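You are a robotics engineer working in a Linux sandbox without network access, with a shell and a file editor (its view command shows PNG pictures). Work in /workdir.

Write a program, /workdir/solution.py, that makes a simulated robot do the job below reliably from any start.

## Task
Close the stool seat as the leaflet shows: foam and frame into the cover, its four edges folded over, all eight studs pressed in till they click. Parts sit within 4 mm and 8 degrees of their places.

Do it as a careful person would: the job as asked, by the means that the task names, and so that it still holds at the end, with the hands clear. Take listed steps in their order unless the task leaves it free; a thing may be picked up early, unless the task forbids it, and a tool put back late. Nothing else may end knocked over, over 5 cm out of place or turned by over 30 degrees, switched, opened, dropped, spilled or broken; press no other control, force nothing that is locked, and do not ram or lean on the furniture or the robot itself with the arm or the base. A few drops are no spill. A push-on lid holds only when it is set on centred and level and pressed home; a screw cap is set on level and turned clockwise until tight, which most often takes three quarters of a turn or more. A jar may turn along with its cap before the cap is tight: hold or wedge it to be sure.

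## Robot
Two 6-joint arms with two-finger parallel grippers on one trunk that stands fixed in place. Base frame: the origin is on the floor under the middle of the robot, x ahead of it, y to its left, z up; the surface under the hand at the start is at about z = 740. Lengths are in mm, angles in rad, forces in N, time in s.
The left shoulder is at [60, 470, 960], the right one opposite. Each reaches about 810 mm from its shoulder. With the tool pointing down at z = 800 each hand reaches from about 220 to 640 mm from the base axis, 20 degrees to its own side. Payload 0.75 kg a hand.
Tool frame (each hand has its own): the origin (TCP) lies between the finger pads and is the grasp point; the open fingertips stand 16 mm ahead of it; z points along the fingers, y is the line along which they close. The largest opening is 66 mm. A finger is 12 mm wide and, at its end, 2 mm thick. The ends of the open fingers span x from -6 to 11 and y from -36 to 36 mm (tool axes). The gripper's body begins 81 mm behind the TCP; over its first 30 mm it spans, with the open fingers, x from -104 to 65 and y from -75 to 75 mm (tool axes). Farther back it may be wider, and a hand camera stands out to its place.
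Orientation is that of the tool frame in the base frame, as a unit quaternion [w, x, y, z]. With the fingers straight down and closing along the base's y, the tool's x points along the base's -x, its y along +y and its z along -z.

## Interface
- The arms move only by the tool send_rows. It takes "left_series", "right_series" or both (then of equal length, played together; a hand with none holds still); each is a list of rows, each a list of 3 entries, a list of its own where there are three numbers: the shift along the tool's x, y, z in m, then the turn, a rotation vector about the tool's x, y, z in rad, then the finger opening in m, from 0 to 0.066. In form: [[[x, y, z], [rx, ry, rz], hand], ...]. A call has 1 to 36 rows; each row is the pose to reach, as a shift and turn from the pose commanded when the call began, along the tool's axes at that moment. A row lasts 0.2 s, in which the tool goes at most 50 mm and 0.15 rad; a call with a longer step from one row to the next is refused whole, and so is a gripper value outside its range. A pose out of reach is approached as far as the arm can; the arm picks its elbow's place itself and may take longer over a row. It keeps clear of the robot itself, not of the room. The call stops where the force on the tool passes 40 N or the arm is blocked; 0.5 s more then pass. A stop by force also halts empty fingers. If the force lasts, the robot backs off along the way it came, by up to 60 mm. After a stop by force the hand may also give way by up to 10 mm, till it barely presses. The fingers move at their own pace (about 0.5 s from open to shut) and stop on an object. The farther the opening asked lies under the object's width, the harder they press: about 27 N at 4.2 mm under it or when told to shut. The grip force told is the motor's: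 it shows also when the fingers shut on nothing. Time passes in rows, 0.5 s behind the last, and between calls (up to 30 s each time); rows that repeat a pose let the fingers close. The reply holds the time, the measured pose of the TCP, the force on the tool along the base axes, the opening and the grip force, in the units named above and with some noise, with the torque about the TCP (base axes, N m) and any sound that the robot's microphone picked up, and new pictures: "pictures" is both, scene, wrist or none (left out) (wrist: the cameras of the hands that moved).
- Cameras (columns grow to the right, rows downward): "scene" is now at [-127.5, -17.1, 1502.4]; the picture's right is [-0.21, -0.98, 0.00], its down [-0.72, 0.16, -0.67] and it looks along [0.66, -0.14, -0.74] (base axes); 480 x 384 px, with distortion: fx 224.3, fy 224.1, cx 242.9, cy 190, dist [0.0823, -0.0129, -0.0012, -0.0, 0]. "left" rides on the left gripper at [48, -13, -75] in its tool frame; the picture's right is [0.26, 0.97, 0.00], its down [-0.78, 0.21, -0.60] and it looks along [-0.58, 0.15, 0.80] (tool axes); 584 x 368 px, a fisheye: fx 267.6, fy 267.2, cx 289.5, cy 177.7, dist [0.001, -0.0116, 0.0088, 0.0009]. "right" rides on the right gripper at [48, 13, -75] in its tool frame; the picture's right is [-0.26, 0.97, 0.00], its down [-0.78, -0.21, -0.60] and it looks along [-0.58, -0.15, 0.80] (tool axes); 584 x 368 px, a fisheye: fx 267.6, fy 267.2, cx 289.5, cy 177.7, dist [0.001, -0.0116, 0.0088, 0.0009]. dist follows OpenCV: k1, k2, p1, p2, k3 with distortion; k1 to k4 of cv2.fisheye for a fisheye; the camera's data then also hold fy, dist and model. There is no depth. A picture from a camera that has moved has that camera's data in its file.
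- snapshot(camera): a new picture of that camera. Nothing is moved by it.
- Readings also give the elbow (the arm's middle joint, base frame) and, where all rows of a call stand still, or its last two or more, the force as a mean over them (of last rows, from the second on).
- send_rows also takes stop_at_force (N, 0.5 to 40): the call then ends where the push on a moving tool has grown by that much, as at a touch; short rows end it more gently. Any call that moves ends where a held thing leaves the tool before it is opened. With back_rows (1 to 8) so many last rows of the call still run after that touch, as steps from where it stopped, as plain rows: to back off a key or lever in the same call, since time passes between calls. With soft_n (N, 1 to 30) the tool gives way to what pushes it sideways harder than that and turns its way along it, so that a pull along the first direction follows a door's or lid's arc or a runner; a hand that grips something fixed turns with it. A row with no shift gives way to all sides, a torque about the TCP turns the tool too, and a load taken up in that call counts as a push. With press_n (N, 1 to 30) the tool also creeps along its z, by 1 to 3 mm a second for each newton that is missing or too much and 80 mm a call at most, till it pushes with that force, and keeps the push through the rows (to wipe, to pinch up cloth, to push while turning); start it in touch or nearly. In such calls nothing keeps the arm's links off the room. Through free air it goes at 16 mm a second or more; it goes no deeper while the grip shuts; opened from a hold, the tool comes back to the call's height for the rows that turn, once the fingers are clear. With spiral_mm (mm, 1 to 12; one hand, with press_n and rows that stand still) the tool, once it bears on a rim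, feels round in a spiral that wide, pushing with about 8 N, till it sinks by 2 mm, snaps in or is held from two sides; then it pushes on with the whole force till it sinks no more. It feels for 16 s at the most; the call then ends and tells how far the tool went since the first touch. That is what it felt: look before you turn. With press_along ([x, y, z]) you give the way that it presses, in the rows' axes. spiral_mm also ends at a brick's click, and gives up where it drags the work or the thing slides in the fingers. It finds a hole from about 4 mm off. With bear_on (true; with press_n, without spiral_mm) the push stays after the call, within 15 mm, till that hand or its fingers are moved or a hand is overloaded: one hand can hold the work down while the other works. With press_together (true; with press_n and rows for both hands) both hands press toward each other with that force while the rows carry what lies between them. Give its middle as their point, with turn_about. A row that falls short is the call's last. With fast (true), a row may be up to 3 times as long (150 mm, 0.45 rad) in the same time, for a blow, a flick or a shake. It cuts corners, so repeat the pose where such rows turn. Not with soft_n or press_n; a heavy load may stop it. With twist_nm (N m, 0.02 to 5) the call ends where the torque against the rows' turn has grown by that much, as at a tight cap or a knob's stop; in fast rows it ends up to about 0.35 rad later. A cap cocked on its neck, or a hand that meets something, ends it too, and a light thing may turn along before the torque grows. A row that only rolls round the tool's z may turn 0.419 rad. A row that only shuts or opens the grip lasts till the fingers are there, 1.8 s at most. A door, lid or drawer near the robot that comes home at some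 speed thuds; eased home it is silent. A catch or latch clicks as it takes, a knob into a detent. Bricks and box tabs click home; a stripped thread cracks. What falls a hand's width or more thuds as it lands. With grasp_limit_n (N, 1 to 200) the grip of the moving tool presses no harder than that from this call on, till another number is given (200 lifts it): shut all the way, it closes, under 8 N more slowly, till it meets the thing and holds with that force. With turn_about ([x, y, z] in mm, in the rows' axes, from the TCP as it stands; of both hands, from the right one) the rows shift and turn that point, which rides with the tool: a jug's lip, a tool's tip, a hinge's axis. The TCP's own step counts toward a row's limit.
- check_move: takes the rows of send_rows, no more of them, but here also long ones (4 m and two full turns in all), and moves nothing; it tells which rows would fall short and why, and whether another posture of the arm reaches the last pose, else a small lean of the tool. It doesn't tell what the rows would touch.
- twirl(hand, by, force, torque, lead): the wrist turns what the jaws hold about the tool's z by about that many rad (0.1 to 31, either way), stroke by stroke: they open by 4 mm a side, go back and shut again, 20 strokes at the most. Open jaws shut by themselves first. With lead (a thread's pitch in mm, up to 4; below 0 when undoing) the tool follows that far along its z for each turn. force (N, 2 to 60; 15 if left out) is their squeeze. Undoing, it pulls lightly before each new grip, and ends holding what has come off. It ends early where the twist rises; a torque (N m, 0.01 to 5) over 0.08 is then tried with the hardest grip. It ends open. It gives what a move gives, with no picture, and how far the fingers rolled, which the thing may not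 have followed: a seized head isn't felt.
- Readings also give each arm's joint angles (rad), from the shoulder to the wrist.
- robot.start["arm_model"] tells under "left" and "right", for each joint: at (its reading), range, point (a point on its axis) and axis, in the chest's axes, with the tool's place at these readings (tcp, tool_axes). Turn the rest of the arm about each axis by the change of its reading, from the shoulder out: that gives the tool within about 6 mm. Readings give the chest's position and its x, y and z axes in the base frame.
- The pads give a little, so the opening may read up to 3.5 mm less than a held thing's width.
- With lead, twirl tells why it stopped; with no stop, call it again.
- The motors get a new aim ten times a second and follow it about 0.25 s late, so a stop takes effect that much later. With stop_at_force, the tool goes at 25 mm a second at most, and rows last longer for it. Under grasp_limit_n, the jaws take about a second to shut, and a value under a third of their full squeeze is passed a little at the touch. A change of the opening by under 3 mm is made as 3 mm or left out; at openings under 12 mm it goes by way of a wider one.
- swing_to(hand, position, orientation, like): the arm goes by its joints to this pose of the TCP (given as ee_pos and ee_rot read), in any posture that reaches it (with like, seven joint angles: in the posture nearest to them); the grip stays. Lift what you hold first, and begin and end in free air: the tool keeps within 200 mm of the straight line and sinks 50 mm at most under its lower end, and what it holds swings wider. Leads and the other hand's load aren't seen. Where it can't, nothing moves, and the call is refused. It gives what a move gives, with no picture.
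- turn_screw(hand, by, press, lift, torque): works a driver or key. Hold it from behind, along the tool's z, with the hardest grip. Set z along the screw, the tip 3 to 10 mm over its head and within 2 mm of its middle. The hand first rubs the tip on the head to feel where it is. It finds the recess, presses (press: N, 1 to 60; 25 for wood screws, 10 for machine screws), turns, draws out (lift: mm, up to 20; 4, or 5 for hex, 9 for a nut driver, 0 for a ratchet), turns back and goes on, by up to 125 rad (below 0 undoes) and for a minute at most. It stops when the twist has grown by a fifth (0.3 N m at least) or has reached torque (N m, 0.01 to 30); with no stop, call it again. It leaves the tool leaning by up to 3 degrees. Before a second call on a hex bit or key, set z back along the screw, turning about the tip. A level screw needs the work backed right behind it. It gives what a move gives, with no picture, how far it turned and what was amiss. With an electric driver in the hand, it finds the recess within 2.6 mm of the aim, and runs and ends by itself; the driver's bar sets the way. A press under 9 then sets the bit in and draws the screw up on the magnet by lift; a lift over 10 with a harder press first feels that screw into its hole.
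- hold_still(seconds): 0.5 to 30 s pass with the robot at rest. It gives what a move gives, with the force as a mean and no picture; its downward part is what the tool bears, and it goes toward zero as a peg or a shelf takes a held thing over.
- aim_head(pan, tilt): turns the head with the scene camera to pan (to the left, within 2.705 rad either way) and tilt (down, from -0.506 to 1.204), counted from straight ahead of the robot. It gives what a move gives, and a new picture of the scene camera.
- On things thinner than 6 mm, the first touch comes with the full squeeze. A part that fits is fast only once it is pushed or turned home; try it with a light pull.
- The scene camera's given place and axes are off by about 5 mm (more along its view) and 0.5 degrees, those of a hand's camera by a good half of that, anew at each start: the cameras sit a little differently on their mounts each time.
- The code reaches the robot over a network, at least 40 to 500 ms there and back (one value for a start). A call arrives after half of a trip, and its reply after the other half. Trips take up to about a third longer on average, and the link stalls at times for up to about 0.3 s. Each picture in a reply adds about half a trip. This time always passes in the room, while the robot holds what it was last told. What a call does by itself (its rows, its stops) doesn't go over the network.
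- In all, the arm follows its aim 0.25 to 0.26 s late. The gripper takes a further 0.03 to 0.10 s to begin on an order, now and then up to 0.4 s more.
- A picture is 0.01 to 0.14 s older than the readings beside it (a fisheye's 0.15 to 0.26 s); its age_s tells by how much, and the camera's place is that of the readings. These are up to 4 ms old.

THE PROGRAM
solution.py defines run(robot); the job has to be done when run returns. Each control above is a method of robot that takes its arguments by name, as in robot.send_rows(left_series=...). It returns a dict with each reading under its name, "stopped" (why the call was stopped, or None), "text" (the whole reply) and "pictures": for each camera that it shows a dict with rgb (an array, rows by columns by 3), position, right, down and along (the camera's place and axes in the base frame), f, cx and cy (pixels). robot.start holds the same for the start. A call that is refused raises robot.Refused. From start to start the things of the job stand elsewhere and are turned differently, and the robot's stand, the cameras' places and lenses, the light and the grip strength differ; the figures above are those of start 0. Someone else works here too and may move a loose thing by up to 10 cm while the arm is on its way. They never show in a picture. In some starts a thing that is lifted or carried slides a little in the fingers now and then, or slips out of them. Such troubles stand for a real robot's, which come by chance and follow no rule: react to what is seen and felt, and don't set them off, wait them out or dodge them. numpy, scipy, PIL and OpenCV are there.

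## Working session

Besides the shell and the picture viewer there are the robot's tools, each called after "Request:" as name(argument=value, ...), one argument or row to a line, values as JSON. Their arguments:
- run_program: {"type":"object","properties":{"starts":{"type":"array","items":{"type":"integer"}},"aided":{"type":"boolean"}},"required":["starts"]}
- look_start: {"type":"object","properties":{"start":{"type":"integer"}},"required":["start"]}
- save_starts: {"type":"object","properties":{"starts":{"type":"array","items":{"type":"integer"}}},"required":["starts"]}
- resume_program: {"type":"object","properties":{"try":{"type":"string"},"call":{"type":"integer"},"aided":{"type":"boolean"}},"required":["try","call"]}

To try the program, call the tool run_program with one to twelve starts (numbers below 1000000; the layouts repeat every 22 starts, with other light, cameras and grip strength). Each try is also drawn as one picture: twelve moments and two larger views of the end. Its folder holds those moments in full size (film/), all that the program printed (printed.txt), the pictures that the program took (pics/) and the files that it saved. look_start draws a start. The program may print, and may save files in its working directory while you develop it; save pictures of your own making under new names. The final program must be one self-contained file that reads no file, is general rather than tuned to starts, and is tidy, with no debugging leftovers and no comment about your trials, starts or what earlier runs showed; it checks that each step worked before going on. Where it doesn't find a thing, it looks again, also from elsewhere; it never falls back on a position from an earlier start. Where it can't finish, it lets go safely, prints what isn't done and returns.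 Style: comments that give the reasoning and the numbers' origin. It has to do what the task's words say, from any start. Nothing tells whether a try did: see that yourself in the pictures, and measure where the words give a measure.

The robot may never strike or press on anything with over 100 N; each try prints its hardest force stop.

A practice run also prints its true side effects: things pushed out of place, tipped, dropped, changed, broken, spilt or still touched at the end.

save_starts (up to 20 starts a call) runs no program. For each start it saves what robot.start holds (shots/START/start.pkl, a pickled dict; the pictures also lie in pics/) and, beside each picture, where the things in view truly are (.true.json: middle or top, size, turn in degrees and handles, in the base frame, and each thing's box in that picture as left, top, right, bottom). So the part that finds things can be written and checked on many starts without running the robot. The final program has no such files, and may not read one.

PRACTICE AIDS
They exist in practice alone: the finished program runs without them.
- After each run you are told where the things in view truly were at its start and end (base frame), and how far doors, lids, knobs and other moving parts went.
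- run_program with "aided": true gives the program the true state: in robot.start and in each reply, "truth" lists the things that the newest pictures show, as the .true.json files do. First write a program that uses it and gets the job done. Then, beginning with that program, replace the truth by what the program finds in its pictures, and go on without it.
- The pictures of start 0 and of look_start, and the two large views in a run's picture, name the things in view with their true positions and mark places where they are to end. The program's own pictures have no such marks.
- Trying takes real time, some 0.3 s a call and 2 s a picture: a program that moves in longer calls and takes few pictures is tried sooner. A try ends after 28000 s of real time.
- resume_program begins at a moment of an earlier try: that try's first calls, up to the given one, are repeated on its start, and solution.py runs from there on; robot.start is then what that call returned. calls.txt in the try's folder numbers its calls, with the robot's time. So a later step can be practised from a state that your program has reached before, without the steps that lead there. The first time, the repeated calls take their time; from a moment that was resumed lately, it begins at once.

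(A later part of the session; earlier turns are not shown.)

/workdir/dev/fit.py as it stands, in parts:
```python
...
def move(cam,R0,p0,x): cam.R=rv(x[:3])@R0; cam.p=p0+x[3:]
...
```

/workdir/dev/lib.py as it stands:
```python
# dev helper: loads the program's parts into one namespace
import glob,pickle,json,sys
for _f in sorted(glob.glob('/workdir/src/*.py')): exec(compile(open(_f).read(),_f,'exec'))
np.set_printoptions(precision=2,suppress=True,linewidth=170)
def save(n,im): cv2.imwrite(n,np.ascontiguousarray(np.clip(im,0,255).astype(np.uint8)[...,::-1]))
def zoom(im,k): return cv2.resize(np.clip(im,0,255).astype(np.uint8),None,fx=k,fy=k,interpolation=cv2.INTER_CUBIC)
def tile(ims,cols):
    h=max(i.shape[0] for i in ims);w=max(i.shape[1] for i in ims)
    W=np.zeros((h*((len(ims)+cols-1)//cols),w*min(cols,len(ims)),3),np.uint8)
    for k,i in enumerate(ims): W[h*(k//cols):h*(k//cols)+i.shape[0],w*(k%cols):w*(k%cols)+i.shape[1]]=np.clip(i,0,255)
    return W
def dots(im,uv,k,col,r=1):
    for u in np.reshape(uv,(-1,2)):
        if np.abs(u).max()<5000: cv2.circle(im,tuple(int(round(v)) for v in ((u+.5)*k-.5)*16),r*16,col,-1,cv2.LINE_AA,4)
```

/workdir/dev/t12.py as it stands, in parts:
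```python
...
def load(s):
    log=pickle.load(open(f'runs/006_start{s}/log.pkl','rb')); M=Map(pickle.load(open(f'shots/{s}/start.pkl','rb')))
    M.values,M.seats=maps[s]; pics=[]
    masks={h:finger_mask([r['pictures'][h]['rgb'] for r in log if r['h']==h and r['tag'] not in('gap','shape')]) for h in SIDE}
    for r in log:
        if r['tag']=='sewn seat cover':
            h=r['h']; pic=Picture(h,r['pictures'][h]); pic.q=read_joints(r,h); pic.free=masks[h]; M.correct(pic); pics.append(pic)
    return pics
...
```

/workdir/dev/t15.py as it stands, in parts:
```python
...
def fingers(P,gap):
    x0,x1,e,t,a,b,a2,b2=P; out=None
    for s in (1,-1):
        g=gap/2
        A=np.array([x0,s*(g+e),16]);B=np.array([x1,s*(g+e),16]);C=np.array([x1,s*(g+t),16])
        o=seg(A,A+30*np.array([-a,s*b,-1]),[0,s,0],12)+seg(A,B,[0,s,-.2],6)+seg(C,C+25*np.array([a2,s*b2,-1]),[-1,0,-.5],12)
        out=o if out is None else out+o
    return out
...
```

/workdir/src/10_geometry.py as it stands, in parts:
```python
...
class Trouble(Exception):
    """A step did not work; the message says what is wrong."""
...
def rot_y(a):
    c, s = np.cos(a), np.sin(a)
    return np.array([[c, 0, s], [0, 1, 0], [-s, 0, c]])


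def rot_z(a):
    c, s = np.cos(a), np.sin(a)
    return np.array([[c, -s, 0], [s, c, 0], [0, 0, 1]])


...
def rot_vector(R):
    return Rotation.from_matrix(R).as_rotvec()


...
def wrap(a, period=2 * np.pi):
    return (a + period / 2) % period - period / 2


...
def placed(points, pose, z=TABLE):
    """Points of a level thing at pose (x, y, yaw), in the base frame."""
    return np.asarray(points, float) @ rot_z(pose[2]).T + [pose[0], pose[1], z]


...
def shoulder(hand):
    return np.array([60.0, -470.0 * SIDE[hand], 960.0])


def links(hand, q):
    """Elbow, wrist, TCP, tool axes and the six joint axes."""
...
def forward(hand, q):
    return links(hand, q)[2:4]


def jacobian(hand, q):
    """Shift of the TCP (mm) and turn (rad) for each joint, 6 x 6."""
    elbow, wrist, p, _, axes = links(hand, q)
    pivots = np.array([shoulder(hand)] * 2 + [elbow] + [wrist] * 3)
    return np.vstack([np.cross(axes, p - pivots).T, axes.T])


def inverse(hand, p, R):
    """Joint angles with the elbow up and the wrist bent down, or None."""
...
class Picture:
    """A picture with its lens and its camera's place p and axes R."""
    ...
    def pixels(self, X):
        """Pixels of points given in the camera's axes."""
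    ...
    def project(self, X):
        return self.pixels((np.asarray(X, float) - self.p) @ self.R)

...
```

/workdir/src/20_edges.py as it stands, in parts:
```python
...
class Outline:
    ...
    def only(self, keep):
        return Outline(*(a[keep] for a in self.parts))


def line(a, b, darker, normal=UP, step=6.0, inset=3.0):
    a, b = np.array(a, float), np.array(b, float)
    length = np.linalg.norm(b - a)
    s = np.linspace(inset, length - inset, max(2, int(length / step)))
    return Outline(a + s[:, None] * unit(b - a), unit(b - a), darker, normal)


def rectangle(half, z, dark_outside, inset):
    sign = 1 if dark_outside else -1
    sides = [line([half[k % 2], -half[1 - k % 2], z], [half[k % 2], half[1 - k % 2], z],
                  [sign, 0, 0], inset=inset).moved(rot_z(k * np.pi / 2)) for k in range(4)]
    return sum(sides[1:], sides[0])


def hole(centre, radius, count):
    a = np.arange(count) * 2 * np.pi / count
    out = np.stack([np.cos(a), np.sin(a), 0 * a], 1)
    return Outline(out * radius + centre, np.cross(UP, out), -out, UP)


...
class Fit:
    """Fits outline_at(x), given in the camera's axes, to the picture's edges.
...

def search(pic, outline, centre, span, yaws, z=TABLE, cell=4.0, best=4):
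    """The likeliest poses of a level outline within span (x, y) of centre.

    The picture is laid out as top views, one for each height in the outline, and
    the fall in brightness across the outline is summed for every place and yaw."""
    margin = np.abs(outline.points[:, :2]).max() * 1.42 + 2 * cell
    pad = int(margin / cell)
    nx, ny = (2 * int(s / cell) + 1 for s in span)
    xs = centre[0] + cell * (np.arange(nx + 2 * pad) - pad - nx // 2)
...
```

```bash
cd /workdir && cat > src/30_map.py <<'E'
# ---------------------------------------------------------------- self-calibration

# The readings are off by a steady angle in each joint (most in the wrist), by a
# little sag under the hand's weight, and by the camera's seat on the hand. These
# are the sizes to expect: 6 offsets, 4 sags (rad per m of lever), 3 + 3 for the seat.
ARM_SPREAD = np.r_[np.array([2, 1, 1, 3, 2, 3]) * DEG, np.array([0.5, 0.5, 4, 2]) * DEG,
                   [4.0] * 3, [0.4 * DEG] * 3]
SCENE_SPREAD = np.r_[[6.0] * 3, [0.5 * DEG] * 3]
THING_SPREAD = np.array([40.0, 40.0, 0.3])
SLACK = np.r_[[0.4] * 3, [0.1 * DEG] * 3]       # what this model leaves unexplained


def joint_error(hand, q, values):
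    error = values[:6].copy()
    error[1:5] -= values[6:10] * jacobian(hand, q)[2, 1:5] / 1000
    return error


class Sighting:
    """Where a camera saw a thing, or its own fingers (key None), and how surely."""

    def __init__(self, pic, fit, key, z):
        self.name, self.told, self.q, self.z = pic.name, pic.told, pic.q, z
        self.keys = (pic.name,) if key is None else (pic.name, key)
        self.R, self.shift, self.at, self.trust = fit.R, fit.shift, None, 1.0
        X, across = fit.outline.points[fit.good], fit.across[fit.good]
        uv = pic.pixels(X)
        slope = np.array([((pic.pixels(X + 0.01 * e) - uv) * across).sum(1) / 0.01
                          for e in np.eye(3)]).T
        J = np.c_[slope, np.cross(X, slope), np.ones(len(X))]
        miss = ((uv - fit.uv[fit.good]) * across).sum(1)
        # Neighbouring edge points err together, so each counts as 0.5 px only.
        doubt = np.linalg.inv(J.T @ J / 0.25 + np.diag(np.r_[[50.0] * 3, [0.3] * 3, 0.3] ** -2))
        self.best = -(doubt @ J.T @ miss / 0.25)[:6]
        self.weight = np.linalg.inv(np.linalg.cholesky(doubt[:6, :6] + np.diag(SLACK**2)))

    def misses(self, chart, values):
        if len(self.keys) == 1:
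            (p, axes), thing, place = chart.seat(self.name, values), np.eye(3), np.zeros(3)
        else:
            p, axes = chart.camera(self.name, self.told, self.q, values[:-3])
            thing, place = rot_z(values[-1]), np.r_[values[-3:-1], self.z]
        turn = axes.T @ thing @ self.R.T
        miss = np.r_[axes.T @ (place - p) - turn @ self.shift, rot_vector(turn)]
        return self.weight @ (miss - self.best)


class Map:
    """Estimates the arms' errors, the cameras' seats and the things' poses together.

    Each sighting ties a camera to a thing; all are solved by least squares."""

    def __init__(self, start):
        self.values, self.priors, self.seats, self.sightings = {}, {}, {}, []
        self.add("scene", np.zeros(6), SCENE_SPREAD)
        for hand in SIDE:
            self.add(hand, np.zeros(16), ARM_SPREAD)
            p, R = forward(hand, read_joints(start, hand))
            pic = Picture(hand, start["pictures"][hand])
            self.seats[hand] = R.T @ (pic.p - p), R.T @ pic.R

    def add(self, key, values, spread):
        self.values[key] = np.array(values, float)
        self.priors[key] = [np.array(values, float), np.array(spread, float)]

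    def true_joints(self, hand, q):
        return q + joint_error(hand, q, self.values[hand])

    def read_joints(self, hand, q):
        return q - joint_error(hand, q - self.values[hand][:6], self.values[hand])

    def seat(self, hand, values=None):
        values = self.values[hand] if values is None else values
        p, R = self.seats[hand]
        return p + values[10:13], rot(values[13:16]) @ R

    def camera(self, name, told, q, values):
        if name == "scene":
            return told[0] + values[:3], rot(values[3:]) @ told[1]
        p, R = forward(name, q + joint_error(name, q, values))
        seat_p, seat_R = self.seat(name, values)
        return p + R @ seat_p, R @ seat_R

    def correct(self, pic):
        pic.p, pic.R = self.camera(pic.name, pic.told, pic.q, self.values[pic.name])
        return pic

    def note(self, pic, fit, key=None, z=TABLE):
        self.sightings.append(Sighting(pic, fit, key, z))
        self.solve()
        self.correct(pic)

    def solve(self):
        keys = list(self.values)
        ends = np.cumsum([len(self.values[k]) for k in keys])
        where = {k: np.arange(e - len(self.values[k]), e) for k, e in zip(keys, ends)}
        prior, spread = (np.concatenate([self.priors[k][i] for k in keys]) for i in (0, 1))
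        x = np.concatenate([self.values[k] for k in keys])
        for _ in range(6):
            H, g = np.diag(spread ** -2.0), (x - prior) / spread**2
            for s in self.sightings:
                i = np.concatenate([where[k] for k in s.keys])
                if s.at is None or np.abs((x[i] - s.at) / spread[i]).max() > 0.15:
                    s.at, s.r = x[i], s.misses(self, x[i])
                    steps = spread[i] * 1e-4
                    s.J = np.array([s.misses(self, x[i] + e) - s.r
                                    for e in np.diag(steps)]).T / steps
                    r = s.r
                else:                                   # a sighting far off counts less
                    r = s.r + s.J @ (x[i] - s.at)
                    s.trust = 1 / (1 + r @ r / 40)
                H[np.ix_(i, i)] += s.trust * s.J.T @ s.J
                g[i] += s.trust * s.J.T @ r
            x = x - np.linalg.solve(H, g)
        for k in keys:
            self.values[k] = x[where[k]]


E
cat > src/25_shapes.py <<'E'
# ---------------------------------------------------------------- the parts
# All sizes are measured in the hand cameras' pictures. A part's own x runs along
# its longer side, and its origin lies under its middle.

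RIM = 49.0                      # height of the cover's wall, where the edges hinge
HINGE = (141.0, 126.0)          # of the short (0, 2) and the long edges (1, 3)
OPEN = 134 * DEG                # an edge as it lies at first
FRAME_TOP = 63.0                # 3 of cover, 40 of foam, 20 of frame
FOAM = rectangle((135, 120), 40, True, 14) + hole([37, 0, 40], 23, 24) + hole([-37, 0, 40], 23, 24)
FRAME = rectangle((136, 121), 20, True, 10) + rectangle((81, 71), 20, False, 8)


def edge_outline(k, angle, normal):
    """Cover edge k: it rises 14 mm from the hinge, then runs 41.5 mm inward."""
    half, spacing = ((84.7, 58), (99.8, 70))[k % 2]
    outline = line([-41.5, -half, 13.9], [-41.5, half, 13.9], [-1, 0, 0])
    for s in (1, -1):
        outline += line([-41.5, s * half, 13.9], [-15.5, s * (half + 26), 13.9], [-1, s, 0], step=4)
        outline += hole([-26.4, s * spacing, 13.9], 4.9, 10)
    outline.normals[:] = normal
    return outline.moved(rot_y(angle), [HINGE[k % 2], 0, RIM]).moved(rot_z(k * np.pi / 2))


COVER = sum((edge_outline(k, OPEN, -UP) for k in (1, 2, 3)), edge_outline(0, OPEN, -UP))


def finger_outline(gap):
    """The three edges by which the hand camera sees each fingertip, in tool axes."""
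    parts = []
    for s in (1, -1):
        far, near, outer = ([x, s * (gap / 2 + y), 16] for x, y in ((-1.7, 0), (7.8, 0), (7.8, 2.3)))
        parts += [line(far, np.add(far, [-10.7, s * 2.9, -30]), [0, s, 0], -UP, 2.6, 4.5),
                  line(far, near, [0, s, -0.2], -UP, 1.5, 1.5),
                  line(outer, np.add(outer, [5.2, s * 10.5, -25]), [-1, 0, -0.5], -UP, 2.2, 4)]
    return sum(parts[1:], parts[0])


def finger_hulls(gap):
    """Corners of each finger's blade and of its root, in tool axes."""
    blade = [(x, y, 16) for x in (-1.7, 7.8) for y in (0, 2.3)]
    heel = [(x, y, -44) for x in (-23.2, 20.3) for y in (5.9, 27.4)]
    root = [(x, y, z) for x in (-24, 26) for y in (0, 46) for z in (-42, -70)]
    return [(np.array(hull, float) + [0, gap / 2, 0]) * [1, s, 1]
            for hull in (blade + heel, root) for s in (1, -1)]


E
python - <<'E'
s=open('/workdir/src/20_edges.py').read()
s=s.replace('''def search(pic,''','''def fit_pose(pic, outline, R, shift, reaches, mm=10.0, turn=3 * DEG, **options):
    """Fits all six freedoms of an outline that has axes R and origin shift in the camera's."""
    fit = Fit(pic, lambda x: outline.moved(rot(x[3:] * turn) @ R, shift + x[:3] * mm),
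              6, reaches, **options)
    fit.R, fit.shift = rot(fit.x[3:] * turn) @ R, shift + fit.x[:3] * mm
    return fit


def search(pic,''')
open('/workdir/src/20_edges.py','w').write(s)
E
cat > src/40_room.py <<'E'
# ---------------------------------------------------------------- keeping clear

JOINT_LOW = np.array([-3.05, -1.815, 0.035, -3.05, 0.0, -3.05])
JOINT_HIGH = np.array([3.05, 1.222, 3.107, 3.05, 2.2, 3.05])
# Kept in hand at the joints' ends: the readings' error, a straight elbow, a straight wrist.
JOINT_SPARE_LOW = np.array([0.1, 0.1, 0.42, 0.1, 0.3, 0.1])
JOINT_SPARE_HIGH = np.array([0.1, 0.06, 0.2, 0.1, 0.08, 0.1])


def within_range(q):
    return (q is not None and (q > JOINT_LOW + JOINT_SPARE_LOW).all()
            and (q < JOINT_HIGH - JOINT_SPARE_HIGH).all())


def hand_balls(hand, gap):
    """The gripper as balls (x, y, z, radius) in tool axes; the first 20 are the fingers."""
    finger = np.array([(0, 1.2, 14.5, 1.6), (6.2, 1.2, 14.5, 1.6), (-2, 3.5, 7, 3), (7, 3.5, 7, 3),
                       (-5, 6.5, -4, 5), (7.5, 6.5, -4, 5), (-8, 10.5, -20, 7.5), (8, 10.5, -20, 7.5),
                       (-12, 16, -40, 12), (10, 16, -40, 12)]) + [0, gap / 2, 0, 0]
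    roots = np.array([(x, gap / 2 + 22, -62, 18) for x in (-8, 8)])
    rail = [(x, y, -94, 18) for x in (-14, 14) for y in (-60, -30, 0, 30, 60)]
    body = [(51, 13 * SIDE[hand], -85, 19), (-80, 0, -112, 31), (-45, 0, -112, 31),
            (0, 0, -130, 37), (0, 0, -165, 37), (0, 0, -HAND, 42)]
    mirror = [1, -1, 1, 1]
    return np.vstack([finger, finger * mirror, roots, roots * mirror, rail, body])


def arm_balls(hand, q, tool_balls):
    elbow, wrist, p, R, _ = links(hand, q)
    forearm = [np.r_[wrist + (elbow - wrist) * s, 45] for s in np.linspace(0.17, 1, 6)]
    return np.vstack([np.c_[tool_balls[:, :3] @ R.T + p, tool_balls[:, 3]], forearm])


def box(pose, low, high, R=np.eye(3)):
    """A box (middle, half sizes, axes) between two corners in the axes of a thing."""
    low, high = np.array(low, float), np.array(high, float)
    return placed(R @ (low + high) / 2, pose), (high - low) / 2, rot_z(pose[2]) @ R


class Obstacles:
    def __init__(self, boxes):
        self.middles, self.halves, self.axes = (np.array(part) for part in zip(*boxes))

    def distances(self, points):
        """From each point to the nearest box; negative inside."""
        local = np.einsum("nbi,bij->nbj", points[:, None] - self.middles, self.axes)
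        beyond = np.abs(local) - self.halves
        return (np.linalg.norm(np.maximum(beyond, 0), axis=2)
                + np.minimum(beyond.max(2), 0)).min(1)

    def clearance(self, balls):
        return (self.distances(balls[:, :3]) - balls[:, 3]).min()


NOWHERE = (0.0, 0.0, 0.0)
TABLE_TOP = box(NOWHERE, (-500, -1500, -300), (1500, 1500, 0))
BASE_PLATE = box(NOWHERE, (-400, -640, 0), (181, 640, 97))      # the robot's own
ARM_FEET = [box((60, -470 * s, 0), (-110, -85, 0), (75, 85, 270)) for s in (1, -1)]
HEAD_POST = box(NOWHERE, (-260, -70, 0), (-60, 70, 850))


E
cat > src/50_arm.py <<'E'
# ---------------------------------------------------------------- moving an arm

def friction_lag(hand, q):
    """By how much each joint rests off its command after moving down and up in angle.

    The shoulder's friction grows with the lever of the hand's weight."""
    _, wrist, _, R, _ = links(hand, q)
    lever = np.hypot(*(wrist + 90 * R[:, 2] - shoulder(hand))[:2]) / 1000
    return (np.array([0.25, 5.4 * lever, 0.6, 0.3, 0.3, 0.4]) * DEG,
            np.array([-0.25, 0.2, -0.25, -0.3, -0.3, -0.4]) * DEG)


class Arm:
    """Moves one arm in true coordinates, making up for its errors and its friction."""

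    def __init__(self, robot, hand, chart):
        self.robot, self.hand, self.map = robot, hand, chart
        self.gap = 66.0
        self.take(robot.start)
        self.aim = self.read.copy()             # the joints as last commanded

    def take(self, reply):
        self.reply = reply
        self.read = read_joints(reply, self.hand)
        self.width = reply[self.hand + "_finger_gap"]
        self.force = np.array(reply[self.hand + "_force"], float)

    @property
    def q(self):
        return self.map.true_joints(self.hand, self.read)

    @property
    def pose(self):
        return forward(self.hand, self.q)

    def send(self, aims, **options):
        """Plays commanded joint angles as rows. Tells whether they ran to their end."""
        for first in range(0, len(aims), 36):
            part = aims[first:first + 36]
            p0, R0 = forward(self.hand, self.aim)
            rows = [[(R0.T @ (p - p0) / 1000).tolist(), rot_vector(R0.T @ R).tolist(),
                     float(self.gap) / 1000] for p, R in (forward(self.hand, a) for a in part)]
            self.take(self.robot.send_rows(**{self.hand + "_series": rows}, **options))
            if self.reply["stopped"]:
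                self.aim = self.read.copy()
                return False
            self.aim = part[-1].copy()
        return True

    def grip(self, gap, **options):
        self.gap = gap
        self.send([self.aim] * 3, **options)
        return self.width

    def aims_for(self, path, pace):
        """Commands that lead the joints along a path of true angles, pace mm a row.

        A joint stays put while its command lies within its friction band, so each
        command stands at the end of the band towards which that joint is to move."""
        goals = np.array([self.read] + [self.map.read_joints(self.hand, q) for q in path])
        # A row turns the tool by 0.15 rad where it shifts it by 50 mm.
        weights = np.array([1, 1, 1, 330, 330, 330])[:, None]
        costs = [(weights * jacobian(self.hand, (a + b) / 2)) @ (b - a) for a, b in zip(goals, goals[1:])]
        way = np.cumsum([0] + [max(np.linalg.norm(c[:3]), np.linalg.norm(c[3:]), 1e-6) for c in costs])
        count = int(way[-1] / pace) + 1
        ease = np.minimum(np.minimum(np.arange(1, count + 3), np.arange(count + 2, 0, -1)), 3.0)
        ease = ease if count > 2 else np.ones(count)
        steps = np.cumsum(ease) / ease.sum() * way[-1]
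        if np.diff(np.r_[0, steps]).max() > pace * 1.05:
            steps = np.linspace(0, way[-1], count + 1)[1:]
        before, lag, aims = self.read, self.read - self.aim, []
        down, up = friction_lag(self.hand, before)
        falling, rising = np.maximum(lag - down, 0), np.minimum(lag - up, 0)     # a load's share
        at_end = np.abs(lag - (down + up) / 2) > 0.3 * (down - up)
        falling = np.where(at_end & (lag > (down + up) / 2), lag - down, rising)
        rising = np.where(at_end & (lag < (down + up) / 2), lag - up, np.maximum(falling, 0))
        near = way[-1] < 60
        for s in steps:
            goal = np.array([np.interp(s, way, g) for g in goals.T])
            down, up = friction_lag(self.hand, goal)
            moved = goal - before
            lag = np.where(moved > 0.04 * DEG, up + near * rising,
                           np.where(moved < -0.04 * DEG, down + near * falling, lag))
            before = np.where(np.abs(moved) > 0.04 * DEG, goal, before)
            aims.append(goal - lag)
        return aims

    def follow(self, path, pace=28.0, **options):
        aims, rows = [self.aim] + self.aims_for(path, pace), []
        for a, b in zip(aims, aims[1:]):        # a jump across the friction band may need two rows
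            (p0, R0), (p1, R1) = forward(self.hand, a), forward(self.hand, b)
            size = max(np.linalg.norm(p1 - p0) / 45, np.linalg.norm(rot_vector(R0.T @ R1)) / 0.135)
            rows += list(np.linspace(a, b, int(size) + 2)[1:])
        return self.send(rows, **options)

    def straight(self, p, R=None):
        """The joint path on which the TCP goes straight to a pose."""
        p0, R0 = self.pose
        turn = np.zeros(3) if R is None else rot_vector(R @ R0.T)
        count = int(max(np.linalg.norm(p - p0) / 10, np.linalg.norm(turn) / 0.06)) + 1
        path = [inverse(self.hand, p0 + (p - p0) * s, rot(turn * s) @ R0)
                for s in np.linspace(0, 1, count + 1)[1:]]
        if any(q is None for q in path):
            raise Trouble("a straight move leaves the arm's reach")
        return path

    def go(self, p, R=None, pace=15.0, within=None, **options):
        """Goes straight to a pose, and with `within` (mm) corrects until it is that near."""
        R = self.pose[1] if R is None else R
        done = self.follow(self.straight(p, R), pace, **options)
        for _ in range(5 if within else 0):
            if not done or np.linalg.norm(self.pose[0] - p) < within:
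                break
            done = self.follow(self.straight(p, R), pace)
        return done

    def look(self):
        """A picture from the hand at rest, with the fingers masked."""
        self.send([self.aim] * 2, pictures="wrist")
        pic = Picture(self.hand, self.reply["pictures"][self.hand])
        pic.q, pic.gap = self.read, self.width
        return self.mask(self.map.correct(pic))

    def mask(self, pic, margin=5):
        p, R = self.map.seat(self.hand)
        pic.free = np.zeros_like(pic.free)
        cv2.circle(pic.free, tuple(int(c) for c in pic.c), 272, 1, -1)      # the fisheye's disc
        for hull in finger_hulls(pic.gap):
            edges = np.concatenate([np.linspace(a, b, 5) for a, b in itertools.combinations(hull, 2)])
            shape = cv2.convexHull(np.round(pic.pixels((edges - p) @ R)).astype(np.int32))
            cv2.fillConvexPoly(pic.free, shape, 0)
        pic.free = cv2.erode(pic.free, cv2.getStructuringElement(cv2.MORPH_ELLIPSE, (2 * margin + 1,) * 2))
        return pic


E
cat > dev/t17.py <<'E'
import sys; sys.path.insert(0,'/workdir/dev')
from lib import *
maps=pickle.load(open('dev/maps.pkl','rb'))
log=pickle.load(open(f'runs/006_start3/log.pkl','rb')); M=Map(pickle.load(open(f'shots/3/start.pkl','rb'))); M.values,M.seats=maps[3]
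ims=[]
for h in SIDE:
  for r in [r for r in log if r['tag']=='gap' and r['h']==h][:4:3]:
    a=Arm.__new__(Arm); a.hand=h; a.map=M; pic=Picture(h,r['pictures'][h]); pic.gap=r[h+'_finger_gap']; a.mask(pic,1)
    im=255*(pic.rgb/255)**.6; im[...,1]+=60*(pic.free==0); ims.append(im)
save('view/a.png',tile(ims,2))
E
python dev/t17.py
```

```text
(no output)
```

View /workdir/view/a.png

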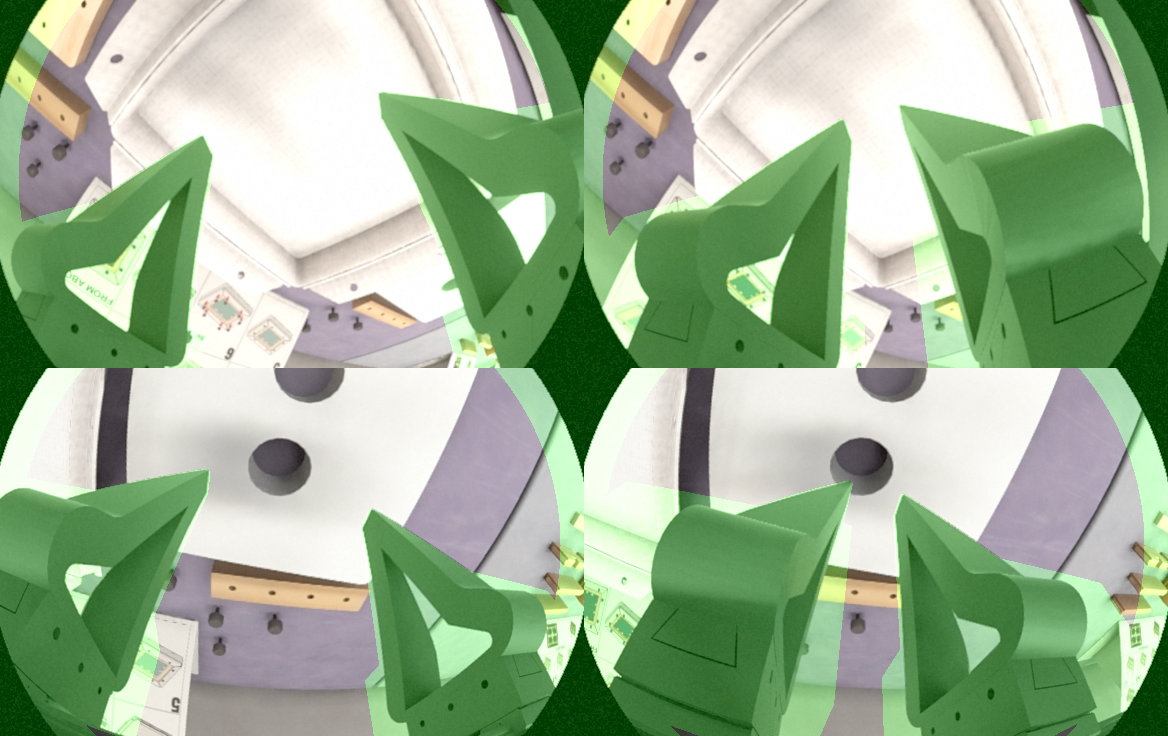

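```bash
cd /workdir && sed -i 's/for y in (0, 46) for z in (-42, -70)/for y in (6, 44) for z in (-42, -74)/' src/25_shapes.py && cat > dev/t18.py <<'E'
import sys; sys.path.insert(0,'/workdir/dev')
from lib import *
ims=[]
for s,pose in ((10,(747,10,-1)),(11,(691,-75,-2)),(15,(748,-98,5))):
    pic=Picture('scene',pickle.load(open(f'shots/{s}/start.pkl','rb'))['pictures']['scene']); pose=np.array(pose)*[1,1,DEG]
    im=zoom(pic.rgb,4)
    for x,z,c in ((-96.5,0,(255,0,0)),(40,265,(0,255,0)),(96.5,265,(0,0,255))):
        dots(im,pic.project(placed([[x,y,z] for y in np.linspace(-210,210,8)],pose)),4,c,2)
    u,v=(pic.project(placed([0,0,60],pose))*4).astype(int); ims.append(im[max(v-260,0):v+200,u-330:u+330])
save('view/a.png',tile(ims,3))
E
python dev/t18.py
```

```text
(no output)
```

View /workdir/view/a.png

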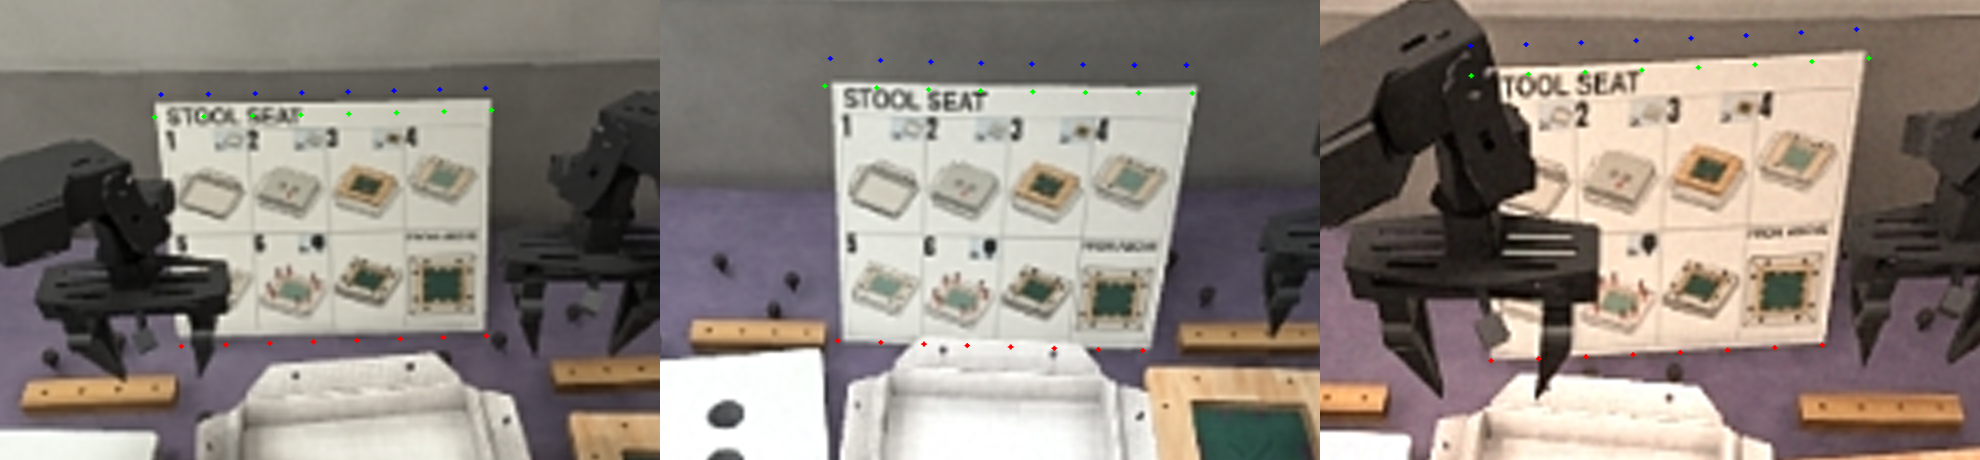

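```bash
cd /workdir && python - <<'E'
s=open('/workdir/src/25_shapes.py').read()
s=s.replace('''

def finger_outline(gap):''','''
# The leaflet is an A3 board that leans back by 30 degrees; its origin is under its front edge.
LEAFLET = (line([2, -210, 4], [2, 210, 4], [-1, 0, 0], step=12)
           + line([150, -210, 261], [150, 210, 261], [1, 0, 0], step=12)
           + line([2, 210, 4], [150, 210, 261], [0, 1, 0], step=14)
           + line([2, -210, 4], [150, -210, 261], [0, -1, 0], step=14))
BLOCK = rectangle((90, 20), 24, True, 3)
OUTLINES = {"cover": COVER, "foam": FOAM, "frame": FRAME, "leaflet": LEAFLET, "block": BLOCK}


def finger_outline(gap):''')
open('/workdir/src/25_shapes.py','w').write(s)
E
cat > dev/t19.py <<'E'
import sys; sys.path.insert(0,'/workdir/dev')
from lib import *
import time
def spot(pic,ol,centre,span,yaws,z=TABLE,cell=4.,best=4):
    out=[]
    for c in search(pic,ol,centre,span,yaws,z,cell,best):
        f=fit_pose(pic,ol,pic.R.T@rot_z(c[2]),pic.R.T@(np.r_[c[:2],z]-pic.p),(4,3,2,2),mm=5,turn=1.5*DEG); f.pose=c; out.append(f)
    return sorted(out,key=lambda f:-f.count)
for s in range(20):
    pic=Picture('scene',pickle.load(open(f'shots/{s}/start.pkl','rb'))['pictures']['scene']); t=time.time()
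    T={t['name'].split()[-1] if 'cushion' not in t['name'] else 'foam':t for t in json.load(open(f'shots/{s}/pics/000_scene.true.json'))['things']}
    o=f'{s:2d} '
    for n in ('cover','foam','frame'):
        fs=spot(pic,OUTLINES[n],(400,0),(160,600),np.arange(0,180,5)*DEG,cell=6.); f=fs[0]
        o+=f"{n} {np.linalg.norm(f.pose[:2]-T[n]['centre'][:2]):4.0f} {wrap(f.pose[2]/DEG-T[n]['yaw'],180):3.0f} {f.count/len(f.seen):.2f}/{max([g.count/len(f.seen) for g in fs if np.linalg.norm(g.pose[:2]-f.pose[:2])>40 or abs(wrap(g.pose[2]-f.pose[2],np.pi))>.5]+[0]):.2f} | "
    fs=spot(pic,LEAFLET,(680,0),(180,300),np.arange(-20,21,4)*DEG,cell=8.); f=fs[0]
    print(o,f.pose/[1,1,DEG],f'{f.count/len(f.seen):.2f} {time.time()-t:.1f}s')
E
python dev/t19.py
```

```text
 0 cover    7  -2 0.92/0.48 | foam    6  -1 1.00/0.72 | frame    9   3 0.93/0.63 |  [ 696. -104.    4.] 0.92 0.7s
 1 cover   12   1 0.77/0.43 | foam    4   1 0.95/0.72 | frame   10   2 0.95/0.81 |  [ 696. -136.    8.] 0.87 0.7s
 2 cover    4   2 0.86/0.42 | foam    4   1 1.00/0.73 | frame   13   3 0.97/0.82 |  [688. -32.   0.] 0.79 0.7s
 3 cover    3   1 0.92/0.39 | foam    4  -1 0.99/0.77 | frame    7   2 0.93/0.62 |  [640. -24.  -4.] 0.88 0.7s
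 4 cover    2   2 0.91/0.41 | foam    4   1 0.97/0.68 | frame    2   1 0.92/0.60 |  [ 648. -104.    4.] 0.94 0.7s
 5 cover    2   2 0.79/0.44 | foam    6  -1 0.89/0.62 | frame    8  10 0.86/0.54 |  [680. -16.   0.] 0.78 0.7s
 6 cover    6   1 0.74/0.40 | foam    7   0 0.91/0.74 | frame   39   3 0.85/0.69 |  [656. -56.   4.] 0.89 0.6s
 7 cover   13   0 0.89/0.50 | foam   13   3 0.93/0.63 | frame   17   3 0.84/0.57 |  [672. -24.   0.] 0.76 0.6s
 8 cover    8  -1 0.91/0.53 | foam    7  -2 1.00/0.78 | frame   14   2 0.94/0.00 |  [712. -72.  -4.] 0.78 0.7s
 9 cover   17  -2 0.90/0.47 | foam   12  -1 1.00/0.78 | frame   16 -11 1.00/0.63 |  [680. -32.   0.] 0.85 0.6s
10 cover    7   2 0.92/0.64 | foam   11  10 0.96/0.70 | frame    4   9 0.89/0.60 |  [664.   0.   4.] 0.95 0.6s
11 cover   11   2 0.90/0.46 | foam    9  -3 1.00/0.65 | frame    9   2 0.82/0.77 |  [600. -80.   0.] 0.85 0.7s
12 cover    8  -1 0.89/0.39 | foam    9   0 1.00/0.78 | frame   10 -11 0.85/0.63 |  [696. -48.   0.] 1.00 0.6s
13 cover    7   0 0.91/0.53 | foam    7   0 1.00/0.78 | frame    9   2 0.99/0.00 |  [648. -40.   0.] 0.83 0.7s
14 cover   11  -1 0.91/0.43 | foam   15   2 1.00/0.75 | frame   13  -2 0.83/0.67 |  [704.   0.   0.] 0.78 0.7s
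15 cover    6  -1 0.91/0.40 | foam    3   1 1.00/0.66 | frame    1  -1 0.84/0.63 |  [ 648. -128.   12.] 0.81 0.7s
16 cover   11  -9 0.92/0.35 | foam    8   0 1.00/0.78 | frame   12  -3 1.00/0.63 |  [696.   8.   0.] 1.00 0.7s
17 cover   11   8 0.91/0.67 | foam   13   1 1.00/0.77 | frame   27  89 0.94/0.82 |  [696. -16.  -4.] 1.00 0.7s
18 cover    5   0 0.92/0.64 | foam    4  -2 1.00/0.66 | frame    3   0 0.80/0.60 |  [ 648. -112.   -8.] 0.79 0.7s
19 cover    6  -3 0.88/0.39 | foam    9  -1 1.00/0.78 | frame   11  -4 0.89/0.63 |  [680. -48.   0.] 0.71 0.6s
```

```bash
cd /workdir && python - <<'E'
s=open('/workdir/src/20_edges.py').read()
a=s.index('def fit_pose'); b=s.index('def search')
s=s[:a]+'''def fit_pose(pic, outline, R, shift, reaches, mm=10.0, degrees=3.0, **options):
    """Fits all six freedoms of an outline that has axes R and origin shift in the camera's.

    It may be expected to be off by so many mm along and degrees about its own axes."""
    def pose(x):
        return R @ rot(x[3:] * degrees * DEG), shift + R @ (x[:3] * mm)

    fit = Fit(pic, lambda x: outline.moved(*pose(x)), 6, reaches, **options)
    fit.R, fit.shift = pose(fit.x)
    return fit


def fit_level(pic, outline, pose, z, reaches, **options):
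    """Fits a thing that is expected at a level pose (x, y, yaw) with its origin at height z."""
    fit = fit_pose(pic, outline, pic.R.T @ rot_z(pose[2]), pic.R.T @ (np.r_[pose[:2], z] - pic.p),
                   reaches, **options)
    fit.axes, fit.place = pic.R @ fit.R, pic.p + pic.R @ fit.shift
    fit.pose = np.r_[fit.place[:2], np.arctan2(fit.axes[1, 0], fit.axes[0, 0])]
    return fit


'''+s[b:]
open('/workdir/src/20_edges.py','w').write(s)
s=open('dev/t19.py').read()
a=s.index("        f=fit_pose"); b=s.index("    return sorted")
s=s[:a]+"        out.append(fit_level(pic,ol,c,z,(4,3,2,2),mm=[6,6,.3],degrees=[.03,.03,2]))\n"+s[b:]
s=s.replace("best=4","best=6")
open('dev/t19.py','w').write(s)
E
python dev/t19.py
```

```text
 0 cover    7   0 0.92/0.41 | foam    5   0 1.00/0.72 | frame    4   1 0.94/0.63 |  [ 693.06 -108.7     5.22] 0.92 0.8s
 1 cover    9  -0 0.76/0.41 | foam    5  -0 0.95/0.72 | frame    8   0 0.92/0.59 |  [ 692.89 -128.32    2.42] 0.87 0.8s
 2 cover    7   0 0.86/0.51 | foam    6   1 1.00/0.74 | frame   11   1 0.97/0.63 |  [688.89 -29.47  -0.56] 0.79 0.8s
 3 cover    3   0 0.92/0.39 | foam    3  -0 0.99/0.70 | frame    4  -0 0.90/0.62 |  [637.3  -19.9   -4.47] 0.88 0.7s
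 4 cover    3  -0 0.91/0.49 | foam    2  -0 0.96/0.67 | frame    3  -0 0.92/0.60 |  [ 648.47 -108.71    6.3 ] 0.94 0.6s
 5 cover    5  -0 0.77/0.36 | foam    6  -0 0.89/0.61 | frame    6   1 0.86/0.54 |  [673.14 -19.22   1.77] 0.77 0.6s
 6 cover    6   0 0.74/0.39 | foam    7   0 0.90/0.71 | frame   12   0 0.84/0.57 |  [662.   -40.23  -2.9 ] 0.88 0.7s
 7 cover   13   1 0.89/0.47 | foam   13   0 0.93/0.59 | frame   13   0 0.84/0.57 |  [670.55 -20.06  -0.07] 0.76 0.9s
 8 cover    8   1 0.87/0.47 | foam    8  -0 1.00/0.78 | frame   11  -0 0.98/0.63 |  [707.06 -75.4   -4.22] 0.77 0.9s
 9 cover   16   0 0.89/0.42 | foam   13  -0 1.00/0.78 | frame   20  -1 1.00/0.63 |  [675.03 -32.56  -0.78] 0.79 0.8s
10 cover    5  -0 0.88/0.50 | foam   11  -0 0.96/0.73 | frame    4  -0 0.89/0.60 |  [666.81  15.32  -2.05] 0.95 0.8s
11 cover    8  -0 0.90/0.42 | foam    9  -1 1.00/0.63 | frame    8  -0 0.82/0.63 |  [595.73 -80.45  -1.61] 0.83 0.9s
12 cover   10   0 0.90/0.28 | foam    9  -0 1.00/0.68 | frame    8   0 0.81/0.63 |  [690.24 -44.84  -0.61] 1.00 0.8s
13 cover    6  -0 0.91/0.40 | foam    7  -1 1.00/0.78 | frame    9  -1 1.00/0.63 |  [644.44 -49.97   1.43] 0.83 0.8s
14 cover   12   0 0.83/0.44 | foam   17  -0 1.00/0.70 | frame   12   0 0.84/0.63 |  [696.38   6.85  -0.34] 0.78 0.7s
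15 cover    4  -0 0.91/0.32 | foam    1   0 1.00/0.65 | frame    3  -0 0.84/0.63 |  [ 654.   -105.93    5.25] 0.79 0.7s
16 cover    8   0 0.93/0.46 | foam    6  -1 1.00/0.78 | frame    9  -0 1.00/0.63 |  [694.01   7.77  -0.86] 1.00 0.6s
17 cover   12   1 0.88/0.46 | foam   14   1 1.00/0.60 | frame   13   1 0.83/0.67 |  [693.33 -18.43  -1.93] 1.00 0.8s
18 cover    4   0 0.92/0.47 | foam    4   0 1.00/0.72 | frame    2   0 0.80/0.63 |  [ 644.95 -101.7    -5.43] 0.79 0.6s
19 cover    7  -1 0.87/0.35 | foam    9  -1 1.00/0.78 | frame   10  -1 0.88/0.63 |  [681.58 -46.45   0.29] 0.71 0.7s
```

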